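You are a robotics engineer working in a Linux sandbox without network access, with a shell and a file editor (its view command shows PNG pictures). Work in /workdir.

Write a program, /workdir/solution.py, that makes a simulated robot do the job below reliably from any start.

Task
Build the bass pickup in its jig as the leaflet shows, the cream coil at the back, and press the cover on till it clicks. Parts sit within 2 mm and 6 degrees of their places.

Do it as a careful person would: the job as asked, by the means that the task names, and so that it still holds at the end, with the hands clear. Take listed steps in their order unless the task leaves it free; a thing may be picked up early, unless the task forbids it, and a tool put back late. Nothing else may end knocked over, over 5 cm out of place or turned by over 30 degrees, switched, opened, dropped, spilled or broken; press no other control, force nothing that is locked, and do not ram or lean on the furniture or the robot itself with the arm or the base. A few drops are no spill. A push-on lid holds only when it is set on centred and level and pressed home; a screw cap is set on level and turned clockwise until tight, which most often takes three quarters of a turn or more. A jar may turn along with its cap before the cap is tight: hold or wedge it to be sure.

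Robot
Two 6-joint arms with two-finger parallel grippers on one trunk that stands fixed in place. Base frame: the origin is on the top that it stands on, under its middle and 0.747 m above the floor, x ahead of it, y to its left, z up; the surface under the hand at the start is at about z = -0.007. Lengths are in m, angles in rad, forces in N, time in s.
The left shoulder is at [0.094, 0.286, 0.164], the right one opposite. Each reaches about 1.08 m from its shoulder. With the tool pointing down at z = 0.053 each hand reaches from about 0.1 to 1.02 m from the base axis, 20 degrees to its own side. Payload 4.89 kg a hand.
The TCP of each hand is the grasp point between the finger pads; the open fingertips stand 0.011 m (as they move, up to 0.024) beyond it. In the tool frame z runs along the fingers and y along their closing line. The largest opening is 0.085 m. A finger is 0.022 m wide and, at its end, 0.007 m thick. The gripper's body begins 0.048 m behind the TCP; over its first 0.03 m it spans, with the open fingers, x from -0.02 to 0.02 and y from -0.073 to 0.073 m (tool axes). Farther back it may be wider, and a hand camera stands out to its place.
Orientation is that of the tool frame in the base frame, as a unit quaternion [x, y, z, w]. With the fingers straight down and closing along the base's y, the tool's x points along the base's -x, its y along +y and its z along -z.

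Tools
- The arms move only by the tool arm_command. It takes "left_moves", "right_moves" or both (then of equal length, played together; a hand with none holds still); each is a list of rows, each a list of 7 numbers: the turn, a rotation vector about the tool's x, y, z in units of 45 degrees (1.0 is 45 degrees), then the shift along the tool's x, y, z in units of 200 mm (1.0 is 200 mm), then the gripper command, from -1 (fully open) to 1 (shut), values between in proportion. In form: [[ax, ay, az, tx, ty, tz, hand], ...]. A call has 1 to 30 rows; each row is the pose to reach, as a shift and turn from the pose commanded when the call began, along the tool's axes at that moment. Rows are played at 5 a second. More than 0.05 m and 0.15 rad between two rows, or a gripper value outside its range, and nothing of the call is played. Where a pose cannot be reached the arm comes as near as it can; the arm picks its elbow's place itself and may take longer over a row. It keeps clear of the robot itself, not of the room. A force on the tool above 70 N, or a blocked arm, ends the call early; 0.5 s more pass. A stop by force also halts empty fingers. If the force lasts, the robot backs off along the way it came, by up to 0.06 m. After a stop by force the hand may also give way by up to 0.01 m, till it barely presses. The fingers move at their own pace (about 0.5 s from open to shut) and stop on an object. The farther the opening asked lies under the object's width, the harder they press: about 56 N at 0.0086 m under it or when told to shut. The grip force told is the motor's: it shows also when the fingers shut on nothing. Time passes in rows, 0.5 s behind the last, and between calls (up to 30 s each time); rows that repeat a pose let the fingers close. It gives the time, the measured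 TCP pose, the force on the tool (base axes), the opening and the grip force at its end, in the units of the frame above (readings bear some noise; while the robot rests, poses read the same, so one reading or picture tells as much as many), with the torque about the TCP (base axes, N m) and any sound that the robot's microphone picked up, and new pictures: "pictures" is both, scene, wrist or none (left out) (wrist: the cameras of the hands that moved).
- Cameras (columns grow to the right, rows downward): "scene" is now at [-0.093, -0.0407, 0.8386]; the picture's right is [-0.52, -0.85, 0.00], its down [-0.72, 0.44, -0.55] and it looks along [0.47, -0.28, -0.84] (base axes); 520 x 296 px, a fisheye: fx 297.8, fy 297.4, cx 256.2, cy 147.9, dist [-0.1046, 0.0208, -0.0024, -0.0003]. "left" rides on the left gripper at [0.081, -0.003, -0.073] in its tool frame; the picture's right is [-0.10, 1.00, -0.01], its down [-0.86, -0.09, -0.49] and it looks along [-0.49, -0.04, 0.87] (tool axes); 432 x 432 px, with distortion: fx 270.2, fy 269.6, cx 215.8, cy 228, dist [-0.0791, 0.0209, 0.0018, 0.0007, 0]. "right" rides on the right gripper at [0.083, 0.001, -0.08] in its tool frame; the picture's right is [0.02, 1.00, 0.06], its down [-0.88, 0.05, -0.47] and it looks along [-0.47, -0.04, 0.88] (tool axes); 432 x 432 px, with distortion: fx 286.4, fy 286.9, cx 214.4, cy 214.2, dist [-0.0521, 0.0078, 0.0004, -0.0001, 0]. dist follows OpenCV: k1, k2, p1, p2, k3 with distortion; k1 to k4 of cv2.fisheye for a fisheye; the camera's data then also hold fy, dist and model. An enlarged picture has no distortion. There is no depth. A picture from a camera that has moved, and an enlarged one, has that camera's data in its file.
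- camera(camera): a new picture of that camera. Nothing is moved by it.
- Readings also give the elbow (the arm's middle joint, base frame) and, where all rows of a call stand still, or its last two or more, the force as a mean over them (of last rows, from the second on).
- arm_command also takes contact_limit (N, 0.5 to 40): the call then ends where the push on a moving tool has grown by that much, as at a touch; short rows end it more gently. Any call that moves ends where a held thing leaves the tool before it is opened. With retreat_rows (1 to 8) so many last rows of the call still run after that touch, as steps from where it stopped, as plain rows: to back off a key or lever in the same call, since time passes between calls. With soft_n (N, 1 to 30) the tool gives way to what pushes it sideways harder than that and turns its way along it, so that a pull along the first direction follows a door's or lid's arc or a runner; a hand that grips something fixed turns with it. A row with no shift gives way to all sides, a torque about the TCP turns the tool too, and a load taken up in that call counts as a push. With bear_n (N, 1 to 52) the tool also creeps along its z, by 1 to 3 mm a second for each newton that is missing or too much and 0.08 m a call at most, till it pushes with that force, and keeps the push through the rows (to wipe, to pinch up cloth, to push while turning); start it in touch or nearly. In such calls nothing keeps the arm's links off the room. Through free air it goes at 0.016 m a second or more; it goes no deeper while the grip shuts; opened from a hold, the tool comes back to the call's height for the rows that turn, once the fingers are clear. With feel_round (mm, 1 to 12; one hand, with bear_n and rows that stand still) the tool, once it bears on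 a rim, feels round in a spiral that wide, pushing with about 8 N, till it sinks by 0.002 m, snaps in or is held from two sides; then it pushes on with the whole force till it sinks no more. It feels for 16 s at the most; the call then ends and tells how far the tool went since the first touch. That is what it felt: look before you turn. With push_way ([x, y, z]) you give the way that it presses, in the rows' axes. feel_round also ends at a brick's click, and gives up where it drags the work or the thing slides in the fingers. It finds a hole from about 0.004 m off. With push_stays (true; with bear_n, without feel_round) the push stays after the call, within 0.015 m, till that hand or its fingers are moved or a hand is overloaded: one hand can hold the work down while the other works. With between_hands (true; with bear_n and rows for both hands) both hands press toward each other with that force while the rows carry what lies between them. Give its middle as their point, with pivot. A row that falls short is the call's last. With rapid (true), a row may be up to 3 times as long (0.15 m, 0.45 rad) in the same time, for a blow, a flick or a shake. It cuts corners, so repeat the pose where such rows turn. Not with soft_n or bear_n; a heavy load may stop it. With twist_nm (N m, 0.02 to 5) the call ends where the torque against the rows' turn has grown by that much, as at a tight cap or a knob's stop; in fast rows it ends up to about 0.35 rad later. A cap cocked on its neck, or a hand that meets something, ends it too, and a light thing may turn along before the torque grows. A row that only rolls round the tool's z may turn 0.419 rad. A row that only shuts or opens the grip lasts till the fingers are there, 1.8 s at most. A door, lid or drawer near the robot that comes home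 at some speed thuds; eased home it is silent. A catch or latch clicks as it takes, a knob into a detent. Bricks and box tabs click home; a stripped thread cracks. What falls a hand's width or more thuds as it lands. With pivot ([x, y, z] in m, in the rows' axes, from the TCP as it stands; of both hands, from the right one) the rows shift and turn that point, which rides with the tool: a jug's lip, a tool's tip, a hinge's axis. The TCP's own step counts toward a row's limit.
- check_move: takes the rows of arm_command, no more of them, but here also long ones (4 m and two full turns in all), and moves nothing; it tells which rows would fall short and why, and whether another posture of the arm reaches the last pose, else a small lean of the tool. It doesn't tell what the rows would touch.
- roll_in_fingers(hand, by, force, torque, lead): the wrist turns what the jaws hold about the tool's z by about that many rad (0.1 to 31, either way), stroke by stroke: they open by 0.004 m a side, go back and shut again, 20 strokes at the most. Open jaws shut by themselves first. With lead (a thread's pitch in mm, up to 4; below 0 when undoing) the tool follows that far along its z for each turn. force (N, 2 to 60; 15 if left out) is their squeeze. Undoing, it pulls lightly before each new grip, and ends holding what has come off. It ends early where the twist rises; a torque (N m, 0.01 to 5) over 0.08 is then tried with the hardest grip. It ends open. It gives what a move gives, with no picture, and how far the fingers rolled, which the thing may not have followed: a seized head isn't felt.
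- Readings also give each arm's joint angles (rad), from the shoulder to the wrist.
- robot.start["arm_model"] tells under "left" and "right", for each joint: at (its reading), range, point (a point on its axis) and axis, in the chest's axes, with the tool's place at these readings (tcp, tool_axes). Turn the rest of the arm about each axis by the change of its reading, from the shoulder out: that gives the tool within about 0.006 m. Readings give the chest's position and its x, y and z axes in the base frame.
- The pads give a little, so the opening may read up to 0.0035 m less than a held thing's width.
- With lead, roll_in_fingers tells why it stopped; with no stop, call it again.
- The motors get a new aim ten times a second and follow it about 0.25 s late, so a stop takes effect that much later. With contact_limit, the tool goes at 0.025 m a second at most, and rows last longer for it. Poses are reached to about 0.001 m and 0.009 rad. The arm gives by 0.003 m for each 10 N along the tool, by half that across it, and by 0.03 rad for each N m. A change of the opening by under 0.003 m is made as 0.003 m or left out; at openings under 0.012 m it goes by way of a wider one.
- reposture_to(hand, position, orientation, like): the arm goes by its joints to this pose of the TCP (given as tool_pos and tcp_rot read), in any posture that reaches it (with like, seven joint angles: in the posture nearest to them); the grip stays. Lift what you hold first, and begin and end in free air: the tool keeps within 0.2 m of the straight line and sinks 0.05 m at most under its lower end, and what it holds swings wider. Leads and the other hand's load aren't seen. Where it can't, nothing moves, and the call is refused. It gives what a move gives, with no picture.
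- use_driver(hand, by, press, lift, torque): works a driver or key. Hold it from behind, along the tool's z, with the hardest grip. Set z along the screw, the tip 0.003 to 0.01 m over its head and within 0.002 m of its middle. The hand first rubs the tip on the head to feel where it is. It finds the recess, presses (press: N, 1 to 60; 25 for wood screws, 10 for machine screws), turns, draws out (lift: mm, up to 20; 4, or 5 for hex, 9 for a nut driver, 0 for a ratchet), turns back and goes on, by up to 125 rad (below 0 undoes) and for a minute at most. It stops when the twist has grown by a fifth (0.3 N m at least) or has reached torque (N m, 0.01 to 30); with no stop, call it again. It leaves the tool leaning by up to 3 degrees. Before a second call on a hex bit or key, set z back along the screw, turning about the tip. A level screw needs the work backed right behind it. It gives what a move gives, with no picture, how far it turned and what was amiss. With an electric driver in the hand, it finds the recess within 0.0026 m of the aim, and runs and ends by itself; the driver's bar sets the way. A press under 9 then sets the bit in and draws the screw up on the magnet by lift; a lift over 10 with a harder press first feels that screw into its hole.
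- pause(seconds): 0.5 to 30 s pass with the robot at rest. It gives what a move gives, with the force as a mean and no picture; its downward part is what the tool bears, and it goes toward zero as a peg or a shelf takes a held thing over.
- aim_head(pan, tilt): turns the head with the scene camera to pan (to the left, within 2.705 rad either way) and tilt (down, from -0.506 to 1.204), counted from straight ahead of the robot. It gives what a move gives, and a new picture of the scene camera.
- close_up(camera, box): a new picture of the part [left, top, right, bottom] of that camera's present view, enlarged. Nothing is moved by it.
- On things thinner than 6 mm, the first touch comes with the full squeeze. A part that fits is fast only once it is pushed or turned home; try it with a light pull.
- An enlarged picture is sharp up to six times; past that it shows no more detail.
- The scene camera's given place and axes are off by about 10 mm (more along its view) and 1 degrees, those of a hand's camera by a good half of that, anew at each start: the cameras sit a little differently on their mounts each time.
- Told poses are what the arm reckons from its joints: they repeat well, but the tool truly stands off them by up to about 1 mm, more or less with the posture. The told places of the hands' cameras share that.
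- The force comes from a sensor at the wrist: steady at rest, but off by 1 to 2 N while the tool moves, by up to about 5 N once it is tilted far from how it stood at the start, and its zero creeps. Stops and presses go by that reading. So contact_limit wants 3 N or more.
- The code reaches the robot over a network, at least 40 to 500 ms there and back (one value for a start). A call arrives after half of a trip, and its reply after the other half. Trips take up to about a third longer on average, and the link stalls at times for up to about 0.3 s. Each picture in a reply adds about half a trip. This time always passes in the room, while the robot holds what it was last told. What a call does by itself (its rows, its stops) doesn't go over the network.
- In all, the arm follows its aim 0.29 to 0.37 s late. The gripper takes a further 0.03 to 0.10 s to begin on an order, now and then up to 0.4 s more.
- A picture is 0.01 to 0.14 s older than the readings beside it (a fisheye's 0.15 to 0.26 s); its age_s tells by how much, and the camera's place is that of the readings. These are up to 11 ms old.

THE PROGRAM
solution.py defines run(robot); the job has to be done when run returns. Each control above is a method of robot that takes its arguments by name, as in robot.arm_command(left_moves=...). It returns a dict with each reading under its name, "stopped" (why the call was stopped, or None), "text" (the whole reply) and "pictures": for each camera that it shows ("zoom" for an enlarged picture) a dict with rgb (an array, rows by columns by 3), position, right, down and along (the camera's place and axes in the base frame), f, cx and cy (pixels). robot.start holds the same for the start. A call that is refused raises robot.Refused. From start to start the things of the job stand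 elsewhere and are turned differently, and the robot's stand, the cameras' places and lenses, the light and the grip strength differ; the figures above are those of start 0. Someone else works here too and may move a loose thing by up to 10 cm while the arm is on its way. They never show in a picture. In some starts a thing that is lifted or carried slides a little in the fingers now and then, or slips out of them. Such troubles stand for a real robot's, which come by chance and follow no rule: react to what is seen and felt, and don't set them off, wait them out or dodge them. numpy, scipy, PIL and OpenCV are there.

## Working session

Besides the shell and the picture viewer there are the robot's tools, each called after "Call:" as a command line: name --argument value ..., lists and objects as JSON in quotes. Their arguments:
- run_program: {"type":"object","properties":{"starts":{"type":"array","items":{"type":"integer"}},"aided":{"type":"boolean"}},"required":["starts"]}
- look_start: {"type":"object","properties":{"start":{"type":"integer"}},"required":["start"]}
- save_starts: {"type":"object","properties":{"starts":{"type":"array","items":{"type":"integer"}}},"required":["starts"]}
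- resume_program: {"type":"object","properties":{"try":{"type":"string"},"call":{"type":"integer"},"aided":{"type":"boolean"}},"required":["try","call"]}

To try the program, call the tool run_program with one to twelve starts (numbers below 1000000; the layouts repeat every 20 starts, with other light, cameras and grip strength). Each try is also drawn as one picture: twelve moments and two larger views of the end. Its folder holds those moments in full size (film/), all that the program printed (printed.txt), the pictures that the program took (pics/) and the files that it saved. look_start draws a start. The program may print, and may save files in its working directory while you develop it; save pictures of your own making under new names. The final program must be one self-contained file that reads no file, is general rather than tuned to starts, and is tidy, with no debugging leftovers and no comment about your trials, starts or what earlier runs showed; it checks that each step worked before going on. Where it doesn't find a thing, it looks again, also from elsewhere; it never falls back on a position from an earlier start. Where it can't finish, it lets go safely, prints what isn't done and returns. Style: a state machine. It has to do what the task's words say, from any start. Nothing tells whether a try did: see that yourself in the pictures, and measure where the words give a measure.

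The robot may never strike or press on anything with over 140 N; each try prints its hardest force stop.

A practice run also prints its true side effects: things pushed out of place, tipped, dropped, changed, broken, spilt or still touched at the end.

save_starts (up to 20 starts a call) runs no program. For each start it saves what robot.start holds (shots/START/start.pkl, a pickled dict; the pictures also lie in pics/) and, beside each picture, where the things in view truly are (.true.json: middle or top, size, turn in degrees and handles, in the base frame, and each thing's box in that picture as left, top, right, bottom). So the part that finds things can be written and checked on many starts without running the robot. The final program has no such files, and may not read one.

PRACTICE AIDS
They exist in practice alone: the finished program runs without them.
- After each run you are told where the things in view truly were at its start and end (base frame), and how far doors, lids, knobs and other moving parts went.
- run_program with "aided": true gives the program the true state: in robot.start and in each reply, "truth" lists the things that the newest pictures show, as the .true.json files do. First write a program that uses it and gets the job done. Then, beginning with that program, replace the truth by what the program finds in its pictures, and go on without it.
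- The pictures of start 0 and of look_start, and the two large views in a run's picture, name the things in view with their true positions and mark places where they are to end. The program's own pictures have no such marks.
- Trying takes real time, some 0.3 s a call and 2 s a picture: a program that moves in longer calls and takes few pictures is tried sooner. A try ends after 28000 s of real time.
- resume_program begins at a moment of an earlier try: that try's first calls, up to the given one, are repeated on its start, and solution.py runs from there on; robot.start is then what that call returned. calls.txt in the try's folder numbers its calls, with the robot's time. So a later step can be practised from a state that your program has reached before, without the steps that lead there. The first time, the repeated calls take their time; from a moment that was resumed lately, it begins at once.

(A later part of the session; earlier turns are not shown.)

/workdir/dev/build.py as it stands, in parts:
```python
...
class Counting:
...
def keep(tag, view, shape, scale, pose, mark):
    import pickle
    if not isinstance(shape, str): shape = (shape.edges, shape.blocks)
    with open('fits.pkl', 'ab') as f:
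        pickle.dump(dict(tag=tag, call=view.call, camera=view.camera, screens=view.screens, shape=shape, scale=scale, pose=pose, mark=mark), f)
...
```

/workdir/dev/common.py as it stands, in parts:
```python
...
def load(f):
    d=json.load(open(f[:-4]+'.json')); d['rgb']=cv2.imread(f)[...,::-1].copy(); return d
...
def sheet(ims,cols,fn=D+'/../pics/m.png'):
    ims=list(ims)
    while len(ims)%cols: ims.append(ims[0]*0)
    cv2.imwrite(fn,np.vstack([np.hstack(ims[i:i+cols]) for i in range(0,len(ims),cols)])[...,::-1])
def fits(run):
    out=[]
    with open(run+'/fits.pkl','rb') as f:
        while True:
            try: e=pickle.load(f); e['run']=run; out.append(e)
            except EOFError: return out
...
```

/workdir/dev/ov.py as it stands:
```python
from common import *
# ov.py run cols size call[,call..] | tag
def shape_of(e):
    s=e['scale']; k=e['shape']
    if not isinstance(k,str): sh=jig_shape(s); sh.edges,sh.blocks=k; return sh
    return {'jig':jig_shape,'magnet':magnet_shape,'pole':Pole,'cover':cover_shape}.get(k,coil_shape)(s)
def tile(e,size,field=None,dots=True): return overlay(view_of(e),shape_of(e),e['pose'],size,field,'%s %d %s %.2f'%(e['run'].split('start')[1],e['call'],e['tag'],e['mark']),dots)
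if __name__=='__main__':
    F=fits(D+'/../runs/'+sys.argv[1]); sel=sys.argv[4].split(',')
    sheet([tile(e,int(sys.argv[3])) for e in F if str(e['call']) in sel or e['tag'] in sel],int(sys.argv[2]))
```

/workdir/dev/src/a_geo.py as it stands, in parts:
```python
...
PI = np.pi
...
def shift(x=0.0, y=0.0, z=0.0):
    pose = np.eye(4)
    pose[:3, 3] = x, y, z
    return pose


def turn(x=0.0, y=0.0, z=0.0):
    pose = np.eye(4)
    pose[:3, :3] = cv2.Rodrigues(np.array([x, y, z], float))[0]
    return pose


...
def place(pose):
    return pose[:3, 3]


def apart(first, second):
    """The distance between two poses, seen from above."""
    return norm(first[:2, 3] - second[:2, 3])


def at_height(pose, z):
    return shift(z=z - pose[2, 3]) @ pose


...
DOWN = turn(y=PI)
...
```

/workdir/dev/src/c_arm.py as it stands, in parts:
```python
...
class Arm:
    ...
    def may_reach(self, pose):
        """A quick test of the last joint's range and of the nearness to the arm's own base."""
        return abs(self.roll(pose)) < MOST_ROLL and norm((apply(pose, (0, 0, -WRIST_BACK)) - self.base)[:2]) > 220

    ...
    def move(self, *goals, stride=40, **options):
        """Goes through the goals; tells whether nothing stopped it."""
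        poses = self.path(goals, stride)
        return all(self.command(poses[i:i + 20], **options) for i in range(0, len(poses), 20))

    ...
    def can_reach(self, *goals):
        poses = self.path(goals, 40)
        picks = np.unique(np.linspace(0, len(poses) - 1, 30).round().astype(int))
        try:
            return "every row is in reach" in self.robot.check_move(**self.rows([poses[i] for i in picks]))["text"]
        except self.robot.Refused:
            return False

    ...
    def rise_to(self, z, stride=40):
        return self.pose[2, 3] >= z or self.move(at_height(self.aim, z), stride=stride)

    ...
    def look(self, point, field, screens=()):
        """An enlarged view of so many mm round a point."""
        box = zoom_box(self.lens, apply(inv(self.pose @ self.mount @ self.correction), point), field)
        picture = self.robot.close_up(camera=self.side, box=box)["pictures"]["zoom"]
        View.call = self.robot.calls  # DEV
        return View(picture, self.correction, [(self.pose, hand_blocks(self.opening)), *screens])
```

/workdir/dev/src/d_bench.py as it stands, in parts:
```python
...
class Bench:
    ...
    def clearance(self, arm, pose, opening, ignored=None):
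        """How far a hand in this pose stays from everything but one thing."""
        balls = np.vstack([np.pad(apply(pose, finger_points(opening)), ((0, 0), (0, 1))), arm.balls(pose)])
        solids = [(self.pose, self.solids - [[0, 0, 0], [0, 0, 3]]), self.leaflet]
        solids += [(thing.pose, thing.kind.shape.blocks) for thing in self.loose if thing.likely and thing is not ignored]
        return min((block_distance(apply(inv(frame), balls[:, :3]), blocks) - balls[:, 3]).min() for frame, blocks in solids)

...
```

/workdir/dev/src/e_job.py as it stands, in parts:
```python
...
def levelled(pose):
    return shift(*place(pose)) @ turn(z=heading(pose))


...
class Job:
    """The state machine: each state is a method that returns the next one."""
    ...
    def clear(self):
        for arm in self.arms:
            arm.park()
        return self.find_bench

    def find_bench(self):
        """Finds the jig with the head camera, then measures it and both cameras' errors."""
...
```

```bash
cd /workdir; head -120 runs/011_start1/dev.log | cut -c1-230
```

```text
0 STATE clear 
1   cmd r 3 [ 510.6 -233.1  360. ] err [ 0.1 -0.2  0.   0.  -0.   0. ] F [0.2, 0.9, -0.1] open 85.2 0.1    t 1.3
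2   cmd r 20 [  92.3 -856.7  359.5] err [ 0.14  1.37  0.5   1.22 -1.59  2.92] F [0.6, 0.9, 0.1] open 85.2 0.0    t 7.0
3   cmd r 5 [-119.3 -810.7  360.6] err [-0.1  -0.4  -0.6   0.    0.    0.02] F [0.8, 0.8, 0.2] open 85.2 0.2    t 8.9
4   cmd l 3 [531.6 178.2 360.4] err [ 0.2 -0.1 -0.4  2.  -2.   0. ] F [0.2, -0.8, -0.7] open 85.2 0.1    t 10.2
5   cmd l 20 [282.2 830.3 359.8] err [ 0.57  1.27  0.2   5.65 -0.36  3.09] F [0.5, -0.4, -0.2] open 85.2 0.1    t 15.0
6   cmd l 9 [-118.5  810.6  358.8] err [ 0.67  0.01  1.2  -0.22  4.47 -0.02] F [0.7, -0.5, 0.2] open 85.2 0.0    t 17.5
6 STATE find_bench 
13   rough [216.07  23.    22.18] 1.67 0.8
14   cmd r 20 [ 514.6 -410.5  360.1] err [ 0.17  0.44 -0.1   0.55  3.96 -4.05] F [0.4, 0.3, 0.5] open 85.2 0.1    t 27.4
15   cmd r 12 [215.6  23.  360.5] err [ 0.28  0.38 -0.5   5.35  2.73 -0.34] F [0.5, 0.9, 0.8] open 85.2 0.0    t 30.6
16   cmd r 18 [216.6   8.4 150. ] err [ 0.33 -0.3   0.    1.41  4.24 -1.41] F [0.5, 0.1, 0.6] open 85.2 0.1    t 35.8
18   cmd r 2 [229.1  -2.5  85.2] err [ 0.07 -0.19 -0.2   2.83  2.83 -1.41] F [0.6, 0.7, 1.1] open 85.2 0.0    t 38.3
20   cmd r 15 [244.1 -30.5  99.1] err [ 0.19  0.25  0.   -5.48 -1.44 -2.43] F [-0.2, 1.8, -0.5] open 85.2 0.0    t 43.5
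22   cmd r 5 [273.3  12.5  87.8] err [ 0.86  0.07  0.41  0.79 -1.29 -3.92] F [1.2, 0.8, 1.2] open 85.2 0.1    t 46.6
24   cmd r 5 [244.6  56.2  99.5] err [-0.31  0.3  -0.75 -2.76 -0.95  4.37] F [0.4, -0.8, 0.2] open 85.2 0.1    t 49.4
26   cmd r 17 [229.7  63.7  82.8] err [ 0.11 -0.41  0.31 -2.74  2.99 -0.7 ] F [0.7, -0.3, 1.6] open 85.2 0.1    t 54.9
28   cmd r 6 [229.3  -2.8 120. ] err [-0.   -0.01 -0.03 -0.21  2.01 -1.4 ] F [0.0, 1.6, -0.5] open 85.2 0.0    t 58.3
30   cmd r 3 [229.6  26.9 210.1] err [ 0.53 -0.31 -0.1   1.41  1.41  2.83] F [0.4, 1.2, 0.4] open 85.2 0.0    t 60.9
32   cmd r 4 [229.2  27.1  84.6] err [0.33 0.09 0.4  1.41 1.41 2.83] F [0.1, 0.8, 0.3] open 85.2 0.0    t 63.7
33   CAL right [235.58  17.48  20.46] -1.47 scale 101.05 [ 2.31 -2.82 -7.95 -1.6  17.8  -3.36] miss 0.24
33   head [ 14.91  -4.61   0.38  14.81 -10.11   4.26]
33   seen cover [328.59  55.99  18.36] 14.91 True 0.9
33   seen cream coil [210.49 138.75  13.02] 62.95 True 0.74
33   seen black coil [274.82 204.45  13.02] 95.68 True 0.75
33   seen magnet [159.54 186.42  16.28] 92.75 True 0.66
33   seen pole [358.11 -71.71  18.54] 0.0 True 0.87
33   seen pole [110.33 -77.61   6.42] 0.0 True 0.79
33   seen pole [ 392.71 -103.61   18.54] -0.0 True 0.78
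33   seen pole [324.49 -33.13  18.54] 0.0 True 0.77
33   seen pole [ 171.72 -133.41   18.54] -0.0 True 0.75
33   seen pole [357.98 -42.98  18.54] -0.0 True 0.74
33   seen pole [250.19 -65.1   18.54] 0.0 True 0.72
33   seen pole [ 120.3  -160.46   -1.16] 121.63 False 0.5
33   seen pole [239.57  54.73  39.73] -0.0 True 0.46
33   seen pole [ 203.06 -151.61   21.07] -1.33 False 0.43
33 STATE choose magnet
33 STATE locate magnet
34   plan right cost 0.09 gap 5 yaw 92.75 lean 0.0 refused 0
35   cmd r 5 [159.2 186.7 114.2] err [-0.29  0.32 -0.33 -0.06  2.8   2.73] F [0.2, 0.0, 1.0] open 56.4 0.2    t 73.4
36   first [ 0.11  0.5  -1.24] True 0.76
36 STATE grasp magnet
37   plan right cost 0.09 gap 5 yaw 92.74 lean 0.0 refused 0
38   cmd r 4 [159.9 187.4  65.1] err [-0.46 -0.28  0.03 -4.18 -1.7   2.52] F [-0.2, 0.3, 1.0] open 35.2 0.0    t 75.7
39   second [159.61 186.84  15.59] moved [-0.03 -0.08  0.55] foot 5.57 uv [-174.26  -58.11] 0.69
40   cmd r 3 [159.7 187.4  65. ] err [-0.27  0.04  0.12 -4.18 -1.7   2.52] F [-0.2, 0.3, 1.0] open 21.3 0.0    t 77.4
41   cmd r 7 [159.7 187.2  38.4] err [-0.36 -0.1  -0.22 -4.15 -1.35  4.22] F [0.8, -0.1, 0.7] open 21.3 0.1 {'contact_limit': 5}   t 79.6
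42   cmd r 3 [159.7 187.2  38.5] err [-0.24 -0.07 -0.25 -4.15 -1.35  4.22] F [0.8, -0.6, 1.5] open 11.6 18.7    t 81.2
43   cmd r 3 [159.6 186.6  80.5] err [ 0.35  0.06  0.43 -4.15 -1.35  4.22] F [0.6, 0.4, 0.1] open 11.6 18.9    t 82.7
43 STATE carry magnet
44   cmd r 8 [235.6  17.7  80.2] err [ 0.14 -0.05  0.3   0.    1.34  2.2 ] F [0.0, 1.0, -0.4] open 11.6 18.6    t 85.0
44 STATE insert magnet
45   hold still [-0.33 -0.35 -0.01  0.08  1.01  0.83] 0.58 free [  0.66  -0.37  -1.69   0.19 -17.54   2.18] 0.71 SLID
46   jig [ 0.23  0.23 -0.    0.   -0.    0.32] 0.74
47   cmd r 3 [235.9  17.4  62.5] err [ 0.01 -0.46  0.17 -2.1  -6.38 -1.16] F [0.2, 0.4, 0.8] open 11.6 18.4    t 86.9
48   cmd r 2 [235.5  17.1  58.5] err [ 0.09  0.03  0.17 -2.11 -6.39  0.33] F [0.4, 0.8, 0.7] open 11.6 18.0 {'contact_limit': 5}   t 88.1
49   hold still [ 0.18  0.19  0.    0.03 -0.21 -1.33] 0.66 free [ 0.4   0.19 -0.28  0.08 -3.34 -1.12] 0.67 
50   cmd r 1 [235.7  17.1  57.2] err [-0.07  0.01 -0.04 -2.11 -6.39  0.33] F [0.2, 0.4, 0.6] open 11.6 18.7    t 89.4
51   cmd r 5 [235.6  17.1  52.5] err [-0.01  0.11 -4.34 -2.11 -6.39  0.33] F [0.3, 0.7, 1.0] open 11.6 18.6 {'contact_limit': 4} stopped in row 5 (right hand): the force on the tool changed by as much as was asked; the commanded p
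51   inserted [-0.05 -0.11  3.84] REFUSED
52   cmd r 2 [235.8  17.1  60.1] err [-0.03 -0.11 -0.44 -2.11 -6.39  0.33] F [0.5, 0.4, 0.1] open 11.6 18.8    t 92.2
52 STATE insert magnet
53   hold still [ 0.13 -0.06 -0.01 -0.03  1.96  0.57] 0.64 free [ 0.41 -0.05 -0.36 -0.09  2.55  1.  ] 0.68 
54   cmd r 1 [235.7  16.9  57.2] err [ 0.01 -0.03 -0.03 -2.11 -6.39  0.33] F [0.4, 0.5, -0.7] open 11.6 18.3    t 93.5
55   cmd r 5 [236.   17.   52.3] err [ 0.   -0.33 -4.13 -2.11 -6.39  0.33] F [0.4, 0.9, 0.8] open 11.6 18.6 {'contact_limit': 4} stopped in row 5 (right hand): the force on the tool changed by as much as was asked; the commanded p
55   inserted [-0.05  0.34  3.63] REFUSED
56   cmd r 2 [235.8  17.1  59.9] err [-0.17 -0.09 -0.24 -2.11 -6.39  0.33] F [0.7, 0.0, 0.0] open 11.6 18.5    t 96.3
56 STATE insert magnet
57   hold still [ 0.02 -0.1  -0.01 -0.02  1.25 -0.92] 0.61 free [ 0.21 -0.07 -0.46 -0.09  5.58  0.06] 0.67 
58   cmd r 1 [234.9  16.1  57.7] err [ 0.11  0.75 -0.53 -2.11 -6.39  0.33] F [0.0, 0.7, -0.1] open 11.6 18.6    t 97.6
59   cmd r 5 [235.   16.   51.6] err [ 0.27  0.66 -3.42 -2.11 -6.39  0.33] F [0.0, 0.8, 0.2] open 11.6 18.2 {'contact_limit': 4} stopped in row 5 (right hand): the force on the tool changed by as much as was asked; the commanded p
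59   inserted [ 0.83 -0.66  2.93] REFUSED
60   cmd r 2 [235.3  16.2  60.7] err [ 0.03  0.23 -1.02 -2.11 -6.39  0.33] F [-0.2, 0.8, -0.6] open 11.6 17.9    t 100.5
60 STATE insert magnet
61   hold still [ 0.51  0.06  0.01 -0.05  0.81 -0.8 ] 0.6 free [ 0.41  0.05 -0.34 -0.2  19.41 -1.03] 0.71 SLID
62   cmd r 1 [235.1  16.8  58.3] err [-0.17  0.49 -0.8   0.31  0.56  3.05] F [0.3, 0.7, 0.3] open 11.6 18.4    t 101.8
63   cmd r 5 [235.6  17.2  52.3] err [-0.52 -0.06 -3.8   0.28  0.5   2.74] F [0.1, 0.8, 1.3] open 11.6 19.0 {'contact_limit': 4} stopped in row 5 (right hand): the force on the tool changed by as much as was asked; the commanded p
63   inserted [-1.1   0.06  3.3 ] REFUSED
64   cmd r 2 [235.2  16.9  59.8] err [-0.18  0.36  0.2   0.28  0.5   2.74] F [0.4, 0.1, 0.0] open 11.6 18.4    t 104.7
64 STATE insert magnet
65   hold still [-0.04 -0.05  0.   -0.06 -0.59  0.43] 0.7 free [-0.   -0.05 -0.07 -0.24 -2.33  0.5 ] 0.7 
66   cmd r 2 [235.   15.2  57.2] err [-0.43  0.69  0.3   0.28  0.5   2.74] F [0.5, 1.3, -0.5] open 11.6 18.1    t 106.2
67   cmd r 5 [235.5  15.4  52. ] err [-0.6   0.17 -3.5   0.28  0.5   2.74] F [0.3, 0.6, 0.8] open 11.6 18.4 {'contact_limit': 4} stopped in row 5 (right hand): the force on the tool changed by as much as was asked; the commanded p
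67   inserted [ 0.72 -0.17  3.  ] REFUSED
68   cmd r 2 [236.2  14.6  60.5] err [ 0.37 -0.49 -0.5   0.28  0.5   2.74] F [0.5, 0.9, 0.1] open 11.6 18.2    t 109.0
68 STATE insert magnet
69   hold still [ 0.21  0.17  0.01 -0.05 -0.19 -3.13] 0.7 free [-0.07  0.16  0.41 -0.11  4.56 -3.86] 0.71 
70   cmd r 2 [235.9  17.1  57.7] err [ 0.16 -0.23 -0.21  0.28  0.5   2.74] F [0.3, 1.0, 0.2] open 11.6 18.7    t 110.6
71   cmd r 5 [236.2  17.7  54.1] err [-0.44 -0.59 -5.6   0.42 -2.32  2.74] F [0.4, 0.2, 1.4] open 11.6 18.2 {'contact_limit': 4} stopped in row 5 (right hand): the force on the tool changed by as much as was asked; the commanded p
71   inserted [-1.78  0.59  5.11] REFUSED
72   cmd r 2 [236.2  16.8  59.6] err [ 0.53 -0.42  0.39  0.28  0.5   2.74] F [0.5, 0.7, -0.6] open 11.6 18.1    t 113.3
72 STATE insert magnet
72 STATE set_down magnet
73   cmd r 3 [236.1  16.6 104.3] err [ 0.66 -0.25  0.12  0.28  0.5   2.74] F [-0.3, 0.5, 0.4] open 11.6 18.6    t 114.7
74   stage [352.97 149.83   6.42] 35.72 0
75   cmd r 8 [351.8 149.3 104.1] err [-0.05  0.09  0.2  -3.73 -2.12 -1.7 ] F [0.4, 0.4, 0.7] open 11.6 18.8    t 117.3
76   cmd r 13 [351.5 149.4  40.4] err [ 0.14  0.35 -0.45 -3.73 -2.12 -3.6 ] F [-0.2, 0.3, 0.4] open 11.6 18.9 {'contact_limit': 8}   t 120.7
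77   cmd r 6 [351.8 149.3  32.4] err [-0.05  0.09 -0.45 -3.12 -4.02 -3.6 ] F [0.1, 0.2, 1.6] open 11.6 18.5 {'contact_limit': 3}   t 122.6
77 STATE release magnet
78   cmd r 3 [351.6 149.6  31.5] err [-0.04  0.43  0.59 -3.12 -4.02 -3.6 ] F [-0.1, 0.5, 1.6] open 18.9 0.1    t 124.2
79   cmd r 3 [351.3 148.6  52.4] err [ 0.67 -0.21 -0.31 -3.12 -4.02 -3.6 ] F [-0.3, 0.1, 0.0] open 18.9 0.1    t 125.5
80   cmd r 2 [351.2 148.7  78.9] err [ 0.53 -0.01  0.52 -3.12 -4.02 -3.6 ] F [0.9, -0.1, 0.2] open 18.9 0.0    t 126.7
80 STATE locate magnet
81   plan right cost 3.99 gap 5 yaw 35.92 lean -0.0 refused 0
82   cmd r 1 [353.3 149.9 105. ] err [-0.15 -0.32  0.06 -1.23  3.8  -3.21] F [0.1, 0.0, 0.9] open 56.8 0.2    t 127.7
83   first [-1.4  -0.92  1.16] True 0.59
83 STATE grasp magnet
84   plan right cost 2.83 gap 5 yaw 36.26 lean 0.0 refused 0
85   cmd r 4 [351.8 149.   58.7] err [-0.08 -0.24  0.03 -1.86  5.67  2.63] F [0.1, 0.6, 1.3] open 35.5 0.0    t 129.9
86   second [351.55 149.3    9.27] moved [-0.04  0.15  0.63] foot -0.75 uv [-118.37  127.2 ] 0.67
87   cmd r 3 [351.8 149.   58.6] err [-0.06 -0.18  0.12 -1.24  3.77  2.63] F [0.2, 0.3, 0.9] open 21.6 0.1    t 131.7
88   cmd r 7 [351.4 149.1  31.5] err [ 0.24 -0.07  0.36 -1.88  5.81  3.35] F [-0.1, 0.3, 1.8] open 21.6 0.0 {'contact_limit': 5}   t 133.9
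89   cmd r 3 [351.3 149.1  31.7] err [ 0.27  0.    0.08 -1.88  5.81  3.35] F [-0.1, 0.3, 1.9] open 11.6 16.8    t 135.4
90   cmd r 4 [351.2 149.3  80.6] err [ 0.23  0.22 -0.15 -1.26  3.91  3.35] F [0.4, 0.4, -0.3] open 11.6 15.9    t 137.0
90 STATE carry magnet
91   cmd r 8 [236.   16.4  80.1] err [ 0.56 -0.08  0.5   1.05  1.32  3.87] F [0.5, 1.0, 0.7] open 11.6 16.5    t 139.5
91 STATE insert magnet
92   hold still [-0.48 -0.22 -0.02  0.05  0.82  1.39] 0.6 free [  0.51  -0.2   -1.77   0.11 -19.21   2.49] 0.73 SLID
93   jig [ 0.04 -0.06 -0.    0.   -0.    0.79] 0.71
94   cmd r 3 [235.1  16.9  62.4] err [ 0.13  0.27 -0.12 -1.2  -2.42 -3.83] F [0.6, 0.5, 1.0] open 11.6 17.0    t 141.4
```

```bash
cd /workdir; for s in 0 2 3; do echo == $s; grep -E "CAL|SLID|inserted|VERIFY|PRESSED|felt|FAILED|plan left|pass_over|survey" runs/011_start$s/dev.log | cut -c1-190; done
```

```text
== 0
34   CAL right [242.06  47.8   18.58] -1.52 scale 98.1 [ -2.29  -1.62   0.31   2.76 -10.59  -0.84] miss 0.2
52   inserted [ 0.08  0.38 -0.34] 
58   VERIFY magnet [ 0.29  0.36  0.15 -0.57 32.95  1.63] 0.85 True
76   inserted [-0.31 -0.05  0.58] 
82   VERIFY cream coil [ 0.54 -0.16  0.79  1.63 -0.18 -0.68] 0.84 True
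100   inserted [-0.3   0.4   3.19] 
105   VERIFY black coil [ 0.2   0.28  0.23  0.23  0.85 -3.39] 0.78 True
123   inserted [-0.13 -0.44  5.7 ] 
128   VERIFY pole 1 of the cream coil [-0.01  0.25  0.54 -2.43 -0.49 -0.  ] 0.67 True
146   inserted [-0.18  0.02  5.27] 
151   VERIFY pole 2 of the cream coil [-0.01  0.1   0.13 -0.95 -0.62 -0.  ] 0.67 True
167   hold still [-0.47 -0.35 -0.01  0.08  0.46  0.  ] 0.54 free [-0.01 -0.85 -0.58  4.45 11.05  0.02] 0.68 SLID
169   inserted [0.36 0.06 4.78] 
174   VERIFY pole 3 of the cream coil [-0.01  0.15 -0.28 -1.52 -0.45 -0.  ] 0.62 True
192   inserted [0.32 0.23 5.01] 
197   VERIFY pole 4 of the cream coil [-0.01  0.21 -0.51 -2.06 -0.39 -0.  ] 0.61 True
215   inserted [ 0.1  -0.02  5.05] 
220   VERIFY pole 1 of the black coil [ 0.02 -0.2  -0.63  2.16  0.39 -0.  ] 0.77 True
238   inserted [0.03 0.17 5.01] 
243   VERIFY pole 2 of the black coil [ 0.02 -0.34 -0.02  3.46  0.18 -0.  ] 0.72 True
266   CAL left [241.85  47.7   18.63] -1.52 scale 98.1 [-0.56  3.62  0.53 -6.92  1.02  0.89] miss 0.26
267   plan left cost 0.43 gap 5 yaw -60.0 lean -0.0 refused 0
270   plan left cost 0.76 gap 5 yaw -60.0 lean 0.0 refused 0
284   inserted [0.1  0.21 4.23] 
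289   VERIFY pole 3 of the black coil [ 0.02 -0.07 -0.62  0.6   0.55 -0.  ] 0.83 True
290   plan left cost 0.02 gap 5 yaw -45.0 lean 0.0 refused 0
293   plan left cost 0.02 gap 5 yaw -45.0 lean 0.0 refused 0
307   inserted [ 0.4  -0.15  4.82] 
312   VERIFY pole 4 of the black coil [-0.01  0.28 -1.04 -2.82  0.19  0.  ] 0.84 True
315   felt -1.53
315   PRESSED -1.53 False
317   plan left cost 0.16 gap 5 yaw 5.37 lean 0.0 refused 0
320   plan left cost 0.17 gap 5 yaw 5.64 lean 0.0 refused 0
334   inserted [-0.06  0.33  1.02] 
340   VERIFY cover [ 0.51  0.56  1.25 -4.29 -0.67  0.64] 0.81 True
343   felt -0.13
346   felt -1.03
346   PRESSED -1.03 True
== 2
33   CAL right [310.82 -32.18  24.66] -1.63 scale 103.06 [  2.78  -1.14  15.48 -12.07  -5.03 -17.92] miss 0.2
51   inserted [ 0.6  -0.18  7.17] REFUSED
55   inserted [ 0.25 -0.29  7.38] REFUSED
59   inserted [0.79 0.54 6.98] REFUSED
63   inserted [-0.5  -0.04 -0.51] 
69   VERIFY magnet [ 0.31 -0.15 -0.91  1.98 16.24  1.42] 0.9 True
87   inserted [ 0.31 -0.02  0.56] 
93   VERIFY cream coil [ 0.77 -0.01  0.83 -0.25 -3.26 -0.8 ] 0.82 True
111   inserted [0.32 0.09 3.42] 
116   VERIFY black coil [ 0.33  0.21  0.34 -0.16  0.28 -0.79] 0.74 True
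139   CAL left [310.89 -32.63  24.75] -1.63 scale 103.06 [ 7.93 -0.61  2.34  3.1  -2.59  3.73] miss 0.21
140   plan left cost 0.02 gap 5 yaw -60.0 lean -0.0 refused 0
143   plan left cost 0.02 gap 5 yaw -60.0 lean -0.0 refused 0
157   inserted [0.31 0.57 5.23] 
162   VERIFY pole 1 of the cream coil [ 0.02 -0.01  0.25  0.16  0.8  -0.  ] 0.83 True
163   plan left cost 0.01 gap 5 yaw -45.0 lean 0.0 refused 0
166   plan left cost 0.01 gap 5 yaw -45.0 lean -0.0 refused 0
180   inserted [0.32 0.35 5.23] 
185   VERIFY pole 2 of the cream coil [-0.    0.03 -1.1  -0.24  0.08  0.  ] 0.84 True
188   felt -0.53
188   PRESSED -0.53 False
190   plan left cost 0.02 gap 5 yaw -75.0 lean -0.0 refused 0
193   plan left cost 0.02 gap 5 yaw -75.0 lean -0.0 refused 0
207   inserted [0.14 0.06 5.  ] 
212   VERIFY pole 3 of the cream coil [-0.02  0.04 -1.88 -0.37 -0.23  0.  ] 0.76 True
215   felt -0.43
215   PRESSED -0.43 False
217   plan left cost 0.02 gap 5 yaw -45.0 lean 0.0 refused 0
220   plan left cost 0.02 gap 5 yaw -45.0 lean -0.0 refused 0
234   inserted [0.03 0.17 5.27] 
239   VERIFY pole 4 of the cream coil [ 0.05  0.31  0.17 -3.09  1.08  0.  ] 0.73 True
240   plan left cost 0.0 gap 5 yaw -45.0 lean 0.0 refused 0
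243   plan left cost 0.0 gap 5 yaw -45.0 lean -0.0 refused 0
257   inserted [-0.04 -0.14  5.52] 
262   VERIFY pole 1 of the black coil [ 0.    0.01  0.46 -0.04  0.24  0.  ] 0.87 True
263   plan left cost 0.03 gap 5 yaw -75.0 lean 0.0 refused 0
266   plan left cost 0.03 gap 5 yaw -75.0 lean -0.0 refused 0
280   inserted [0.5  0.11 5.38] 
285   VERIFY pole 2 of the black coil [-0.01  0.01 -0.19 -0.04  0.01  0.  ] 0.87 True
286   plan left cost 0.02 gap 5 yaw -75.0 lean 0.0 refused 0
289   plan left cost 0.02 gap 5 yaw -75.0 lean -0.0 refused 0
303   inserted [0.17 0.43 5.74] 
308   VERIFY pole 3 of the black coil [ 0.02  0.23 -0.32 -2.48  0.37  0.  ] 0.86 True
309   plan left cost 0.01 gap 5 yaw -30.0 lean -0.0 refused 0
312   plan left cost 0.01 gap 5 yaw -30.0 lean -0.0 refused 0
326   inserted [-0.17 -0.18  5.05] 
331   VERIFY pole 4 of the black coil [-0.04 -0.25  0.03  2.62 -0.33 -0.  ] 0.85 True
332   plan left cost 0.18 gap 5 yaw -91.71 lean -0.0 refused 0
335   plan left cost 0.18 gap 5 yaw -91.87 lean -0.0 refused 0
349   inserted [0.15 0.08 1.13] 
355   VERIFY cover [ 0.31  0.32  1.32  1.82 -2.63  3.47] 0.69 True
358   felt 0.78
361   felt -0.32
361   PRESSED -0.32 True
== 3
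33   CAL right [258.55   3.09  20.59] -1.69 scale 99.68 [ 8.09  3.48 -2.68 -6.56 -9.7  -7.68] miss 0.16
51   inserted [-0.23  0.15 -0.56] 
57   VERIFY magnet [ 0.05  0.65 -4.85 -1.29 -6.77  5.07] 0.8 True
60   felt -0.44
60   PRESSED -0.44 False
79   inserted [ 0.24 -0.3   0.43] 
85   VERIFY cream coil [ 0.34 -0.06  0.79  1.41 -5.58  1.44] 0.85 True
103   inserted [-0.01 -0.15  3.41] 
108   VERIFY black coil [ 0.48 -0.34  0.24  0.38 -0.06  1.23] 0.8 True
126   inserted [ 0.14 -0.31  5.45] 
131   VERIFY pole 1 of the cream coil [-0.01 -0.09  0.06  1.   -0.47  0.  ] 0.67 True
149   inserted [0.18 0.24 4.75] 
154   VERIFY pole 2 of the cream coil [-0.02 -0.04  0.68  0.47 -0.77 -0.  ] 0.7 True
172   inserted [-0.13 -0.1   5.12] 
177   VERIFY pole 3 of the cream coil [-0.    0.15  0.41 -1.4  -0.5  -0.  ] 0.69 True
195   inserted [-0.04 -0.23  5.02] 
200   VERIFY pole 4 of the cream coil [ 0.    0.16 -0.39 -1.58 -0.28 -0.  ] 0.65 True
218   inserted [-0.58 -0.24  5.17] 
223   VERIFY pole 1 of the black coil [ 0.   -0.08 -0.03  0.89 -0.05  0.  ] 0.74 True
241   inserted [-0.46  0.38  5.  ] 
246   VERIFY pole 2 of the black coil [-0.   -0.1  -0.09  1.14 -0.07  0.  ] 0.74 True
269   CAL left [258.41   3.07  20.65] -1.69 scale 99.68 [-3.03  2.78  0.38  3.82  6.05 -5.65] miss 0.2
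323   plan left cost 1.33 gap 5 yaw -105.0 lean -0.3 refused 31
340   plan left cost 0.38 gap 5 yaw 180.0 lean -0.0 refused 14
354   inserted [ 0.59 -0.09  5.35] 
359   VERIFY pole 3 of the black coil [ 0.    0.14  0.46 -1.47  0.29  0.  ] 0.84 True
360   plan left cost 0.03 gap 5 yaw -75.0 lean 0.0 refused 0
363   plan left cost 0.03 gap 5 yaw -75.0 lean 0.0 refused 0
377   inserted [-0.2   0.54  4.95] 
382   VERIFY pole 4 of the black coil [-0.   -0.26 -0.31  2.65  0.11 -0.  ] 0.84 True
383   plan left cost 0.21 gap 5 yaw 21.22 lean -0.0 refused 0
386   plan left cost 0.21 gap 5 yaw 21.12 lean 0.0 refused 0
400   inserted [-0.33  0.34  0.99] 
406   VERIFY cover [-0.48  0.13  1.06 -4.56  0.72  7.58] 0.74 True
409   felt 0.87
412   felt -0.53
412   PRESSED -0.53 True
```

```bash
cd /workdir; ls shots 2>/dev/null; for s in $(ls shots); do python - <<E
import json,glob
seen={}
for f in glob.glob('shots/$s/pics/*.true.json'):
    d=json.load(open(f))
    for t in (d if isinstance(d,list) else d.get('things',d)):
        if isinstance(t,dict): seen[t.get('name')]=t
print($s,{k:(v.get('size')) for k,v in seen.items() if any(w in k for w in('magnet','coil','cover','jig','plate'))})
E
done; ls runs/011_start1 runs/011_start1/film
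```

```text
0
1
2
3
4
5
6
7
0 {'bar magnet': [0.07, 0.011, 0.007], 'cream coil': [0.079, 0.021, 0.013], 'black coil': [0.079, 0.021, 0.013], 'pickup cover': [0.087, 0.049, 0.023], 'pickup base plate': [0.096, 0.054, 0.015]}
1 {'bar magnet': [0.073, 0.011, 0.007], 'cream coil': [0.082, 0.021, 0.013], 'black coil': [0.082, 0.021, 0.013], 'pickup cover': [0.09, 0.051, 0.024], 'pickup base plate': [0.099, 0.055, 0.016]}
2 {'bar magnet': [0.074, 0.012, 0.007], 'cream coil': [0.083, 0.022, 0.014], 'black coil': [0.083, 0.022, 0.014], 'pickup cover': [0.091, 0.052, 0.024]}
3 {'bar magnet': [0.072, 0.011, 0.007], 'cream coil': [0.081, 0.021, 0.013], 'black coil': [0.081, 0.021, 0.013], 'pickup cover': [0.088, 0.05, 0.024]}
4 {'bar magnet': [0.072, 0.011, 0.007], 'cream coil': [0.082, 0.021, 0.013], 'black coil': [0.082, 0.021, 0.013], 'pickup cover': [0.089, 0.051, 0.024]}
5 {'bar magnet': [0.072, 0.011, 0.007], 'cream coil': [0.081, 0.021, 0.013], 'black coil': [0.081, 0.021, 0.013], 'pickup cover': [0.088, 0.05, 0.024], 'pickup base plate': [0.098, 0.055, 0.016]}
6 {'bar magnet': [0.075, 0.012, 0.008], 'cream coil': [0.085, 0.022, 0.014], 'black coil': [0.085, 0.022, 0.014], 'pickup cover': [0.092, 0.053, 0.025], 'pickup base plate': [0.102, 0.057, 0.016]}
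7 {'bar magnet': [0.071, 0.011, 0.007], 'cream coil': [0.081, 0.021, 0.013], 'black coil': [0.081, 0.021, 0.013], 'pickup cover': [0.088, 0.05, 0.023], 'pickup base plate': [0.098, 0.055, 0.016]}
runs/011_start1:
calls.txt
dev.log
film
film.png
fits.pkl
pics
printed.txt
solution.py

runs/011_start1/film:
00_0s.png
01_19s.png
02_43s.png
03_61s.png
04_83s.png
05_99s.png
06_124s.png
07_147s.png
08_176s.png
09_206s.png
10_243s.png
11_275s.png
```

```bash
cd /workdir/dev; cat > v1.py <<'E'
from ov import *
ims=[]
for run,call in (('011_start2',69),('011_start0',58),('011_start3',57),('011_start1',53)):
    e=[e for e in fits('../runs/'+run) if e['call']==call][0]
    ims.append(tile(e,760,105,False))
sheet(ims,2)
E
python v1.py
```

```text
(no output)
```

View /workdir/pics/m.png

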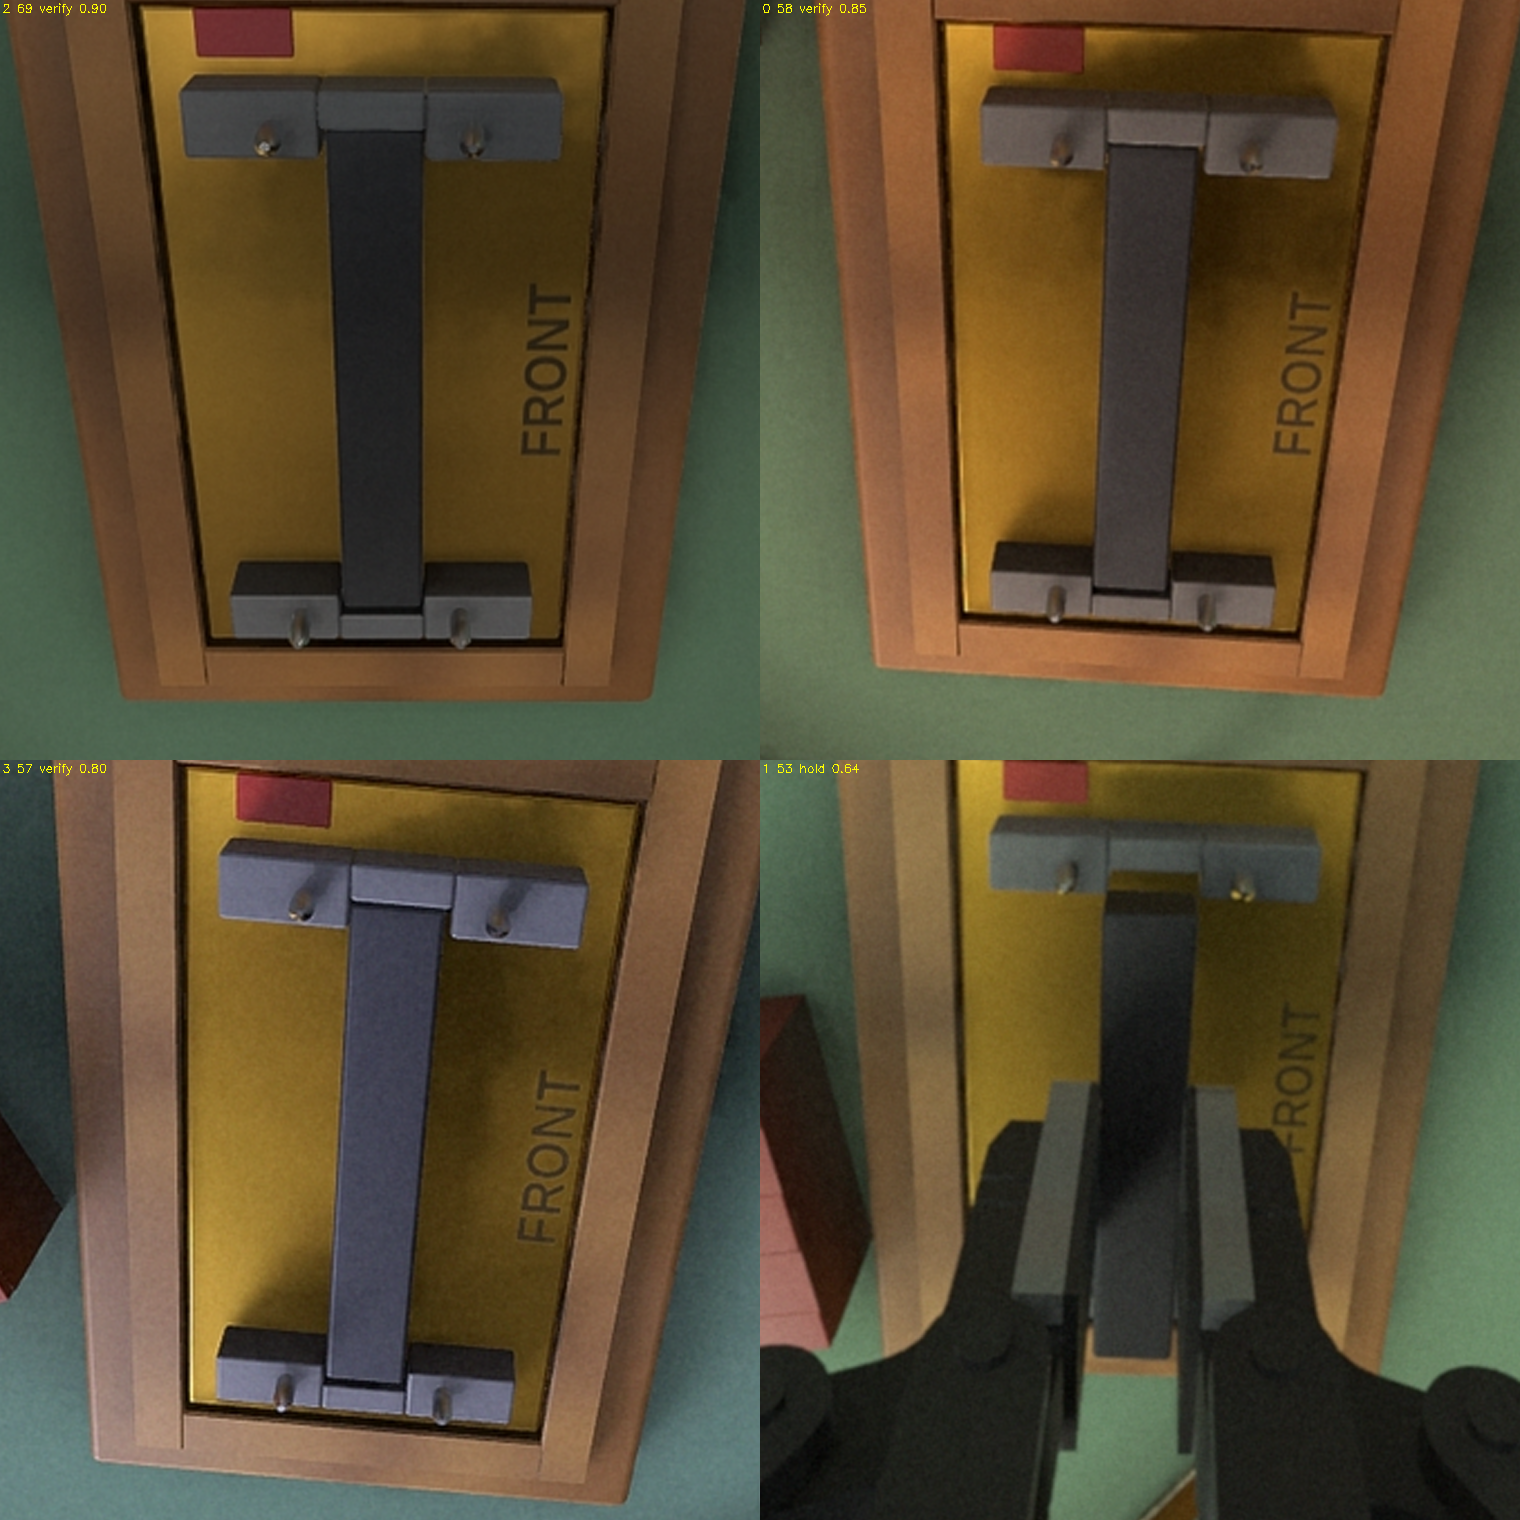

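```bash
cd /workdir; for s in 0 1 2 3; do echo == $s; grep -E "second" runs/011_start$s/dev.log | cut -c1-150; grep -A3 -E "second" runs/011_start$s/dev.log | grep -oE "open [0-9.]+ [0-9.]+" | awk '$3>3' | tr '\n' ';'; echo; done; cat dev/x1.py | head -40
```

```text
== 0
40   second [168.97 220.37  14.73] moved [ 0.04 -0.01  0.67] foot 6.29 uv [-179.26  -66.03] 0.78
64   second [228.73 223.    11.99] moved [-0.06  0.12  0.51] foot 0.53 uv [-179.03   -5.06] 0.82
88   second [304.76 167.6   11.36] moved [-0.12  0.    0.29] foot -0.01 uv [-118.93   69.66] 0.75
111   second [224.54 148.91  17.55] moved [-0.21 -0.39  1.11] foot 0.83 uv [-103.79  -12.93] 0.81
134   second [ 162.42 -206.29   16.83] moved [-0.96 -0.52  2.55] foot 0.11 uv [254.85 -93.43] 0.75
157   second [178.44 -93.52  17.21] moved [-0.74 -0.76  2.77] foot 0.48 uv [140.81 -71.65] 0.79
180   second [ 96.6  -98.57   5.85] moved [ 0.2  -0.79  1.8 ] foot -10.86 uv [ 141.97 -155.22] 0.71
203   second [ 92.62 -74.08   4.87] moved [-0.17 -0.32  0.63] foot -11.85 uv [ 116.84 -158.08] 0.83
226   second [143.24 128.4   17.56] moved [-0.12 -0.4   1.46] foot 0.84 uv [-86.86 -96.7 ] 0.74
272   second [ 205.12 -262.15    5.43] moved [-0.16  0.26  0.82] foot -11.3 uv [313.8  -52.66] 0.83
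295   second [295.03 -72.65  16.31] moved [0.19 0.16 0.11] foot -0.41 uv [125.22  48.09] 0.85
322   second [343.25 -10.4   16.43] moved [ 0.18 -0.14  0.15] foot -0.15 uv [ 64.18 100.21] 0.88
open 11.2 44.7;open 20.8 44.6;open 20.8 43.3;open 9.0 55.7;open 9.0 55.6;open 9.0 55.1;open 8.3 56.0;open 9.0 55.6;open 8.3 55.5;open 9.0 55.6;open 9.0 55.9;open 49.3 32.0;
== 1
39   second [159.61 186.84  15.59] moved [-0.03 -0.08  0.55] foot 5.57 uv [-174.26  -58.11] 0.69
86   second [351.55 149.3    9.27] moved [-0.04  0.15  0.63] foot -0.75 uv [-118.37  127.2 ] 0.67
133   second [353.55 151.41   2.72] moved [0.25 0.78 1.19] foot -7.31 uv [-120.25  129.37] 0.74
144   second [352.26 149.11   9.15] moved [-0.28  0.06  0.33] foot -0.87 uv [-118.11  127.88] 0.72
191   second [351.85 149.55   8.69] moved [-0.34  0.25 -0.28] foot -1.36 uv [-118.59  127.52] 0.67
open 11.6 18.7;open 11.6 16.8;open 11.6 16.2;open 11.6 16.8;
== 2
39   second [253.34 156.31  20.4 ] moved [-0.25 -0.08  0.24] foot 6.39 uv [-179.48  -65.97] 0.78
75   second [316.49 152.55  17.49] moved [-0.09 -0.19  0.46] foot 0.4 uv [-179.28   -4.58] 0.83
99   second [418.42  55.7   17.31] moved [ 0.04 -0.04  0.27] foot 0.22 uv [-91.01  99.45] 0.77
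145   second [ 261.78 -353.54   11.55] moved [0.3  0.28 0.33] foot -11.16 uv [314.   -29.98] 0.82
168   second [ 416.19 -172.21   21.33] moved [ 0.13  0.21 -0.32] foot -1.39 uv [129.91 109.72] 0.72
195   second [ 183.88 -259.34   21.89] moved [-0.04 -0.34 -1.25] foot -0.83 uv [ 226.99 -110.59] 0.75
222   second [227.39 102.18  23.09] moved [-0.45  0.31  1.57] foot 0.37 uv [-125.62  -88.15] 0.71
245   second [ 477.76 -189.9    23.34] moved [-0.1   0.58  1.29] foot 0.62 uv [143.69 170.34] 0.75
268   second [ 214.52 -308.67   21.76] moved [-0.06 -0.2  -1.04] foot -0.95 uv [273.11 -78.22] 0.83
291   second [ 158.45 -198.14   11.15] moved [0.18 0.21 0.43] foot -11.56 uv [ 169.09 -138.56] 0.83
314   second [281.64 123.37  22.46] moved [-0.35  0.2   1.02] foot -0.25 uv [-149.11  -36.75] 0.8
337   second [450.59 -87.73  22.67] moved [-0.22  0.2  -0.21] foot 0.12 uv [ 46.19 138.44] 0.83
open 11.5 34.1;open 21.6 43.4;open 21.6 42.7;open 9.1 43.4;open 9.1 43.6;open 9.1 44.2;open 9.1 43.7;open 9.1 43.9;open 8.8 44.0;open 9.1 43.5;open 9.1 43.2;open 52.0 42.3;
== 3
39   second [226.3  191.65  15.67] moved [-0.55  0.1   0.3 ] foot 5.38 uv [-184.08  -54.28] 0.59
67   second [231.43 129.53  13.25] moved [-0.11  0.    0.29] foot -0.1 uv [-122.8   -41.88] 0.82
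91   second [335.87 174.22  12.61] moved [-0.06 -0.14 -0.3 ] foot -0.68 uv [-179.59   56.94] 0.72
114   second [ 347.16 -152.27   18.9 ] moved [-0.44  0.03  1.14] foot 0.19 uv [144.38 106.54] 0.78
137   second [354.87 -69.61  19.11] moved [-0.26 -0.02  0.95] foot 0.4 uv [ 61.12 104.51] 0.78
160   second [239.56 -70.6   19.48] moved [-0.4  -0.21  0.77] foot 0.78 uv [ 75.66 -10.25] 0.82
183   second [458.89  72.94  18.76] moved [-0.27 -0.05  0.62] foot 0.06 uv [-93.14 191.41] 0.71
206   second [434.72 -35.42  19.01] moved [ 0.16  0.22 -0.49] foot 0.31 uv [ 17.67 180.06] 0.71
229   second [100.29 -98.76   7.33] moved [-0.28 -0.2   0.73] foot -11.37 uv [ 120.07 -145.72] 0.76
342   second [ 167.23 -338.7     7.76] moved [0.02 0.39 0.72] foot -10.94 uv [351.27 -50.83] 0.84
365   second [ 229.77 -347.17    7.76] moved [ 0.15 -0.04  0.13] foot -10.94 uv [352.37  12.49] 0.81
388   second [360.89  13.48  18.38] moved [ 0.05 -0.14  0.06] foot -0.28 uv [-22.37 100.75] 0.88
open 11.2 40.0;open 21.2 51.2;open 21.2 51.5;open 8.8 52.0;open 8.8 52.2;open 8.8 52.1;open 8.8 52.0;open 9.2 51.6;open 8.8 51.5;open 8.8 51.5;open 8.8 51.4;open 50.4 31.2;

def run(robot):
    import pickle
    job=Job(robot); job.arms[1].park(); arm=job.arms[0]
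    arm.swing(280,0)
    goal=shift(280,0,150)@turn(z=PI/2)@DOWN
    arm.move(goal); L=[]
    def step(d,n=1,**kw):
        r=robot.arm_command(right_moves=[[0,0,0,*(np.array(d)/200*(k+1)/n).tolist(),-1] for k in range(n)],**kw); arm.read(r)
        L.append((d,arm.pose,r['right_joint angles']))
    for k in range(5): step([0,0,0])
    for d in ([.1,0,0],[-.1,0,0],[0,.1,0],[0,-.1,0],[0,0,.2],[0,0,-.2]):
        for k in range(25): step(d)
    for k in range(6):
        step([0,0,8],4); step([0,0,-8],4)
    for k in range(3):
        step([0,0,8],4,contact_limit=8); step([0,0,-8],4)
    pickle.dump(L,open('ramp.pkl','wb'))
```

```bash
cd /workdir
cat > dev/x2.py <<'E'

def run(robot):
    robot = Counting(robot)
    job=Job(robot); job.clear()
    while job.find_bench()!=job.choose: pass
    b=job.bench; arm=job.arm
    things=[t for t in b.loose if not t.kind.is_pole]
    poles=sorted([t for t in b.loose if t.kind.is_pole and t.mark>0.68], key=lambda t: apart(t.pose,b.pose))[:2]
    for t in things+poles:
        p=levelled(t.pose); n=0
        for yaw,pitch,dx,h in ((0,0,0,100),(0,0,0,50),(0,-.35,-15,70),(PI/2,0,0,60),(PI,0,0,50),(PI,0,-50,125),(-PI/2,0,0,60)):
            g=p@turn(z=yaw)@DOWN@turn(y=-pitch)@shift(dx,0,-h)
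            if arm.may_reach(g) and b.clearance(arm,g,85)>10 and arm.can_reach(shift(z=40)@g,g):
                arm.rise_to(130); arm.move(at_height(g,max(130,g[2,3])),g)
                v=arm.look(place(p),t.kind.field)
                keep('multi',v,t.kind.name,b.scale,t.pose,0)
    p=b.pose@shift(186*b.scale,-10*b.scale,-8)
    for yaw,pitch,dx,h in ((0,0,-20,130),(PI/2,0,0,110),(PI,0,-20,130),(-PI/2,0,0,110),(-PI/2,.5,0,110)):
        g=p@turn(z=yaw)@DOWN@turn(y=-pitch)@shift(dx,0,-h)
        if arm.may_reach(g) and b.clearance(arm,g,85)>10 and arm.can_reach(shift(z=40)@g,g):
            arm.rise_to(130); arm.move(at_height(g,max(130,g[2,3])),g)
            keep('rack',arm.look(place(p),230),'jig',b.scale,b.pose,0)
    arm.rise_to(200)
E
python dev/build.py dev/x2.py
```

```text
1428 lines
```

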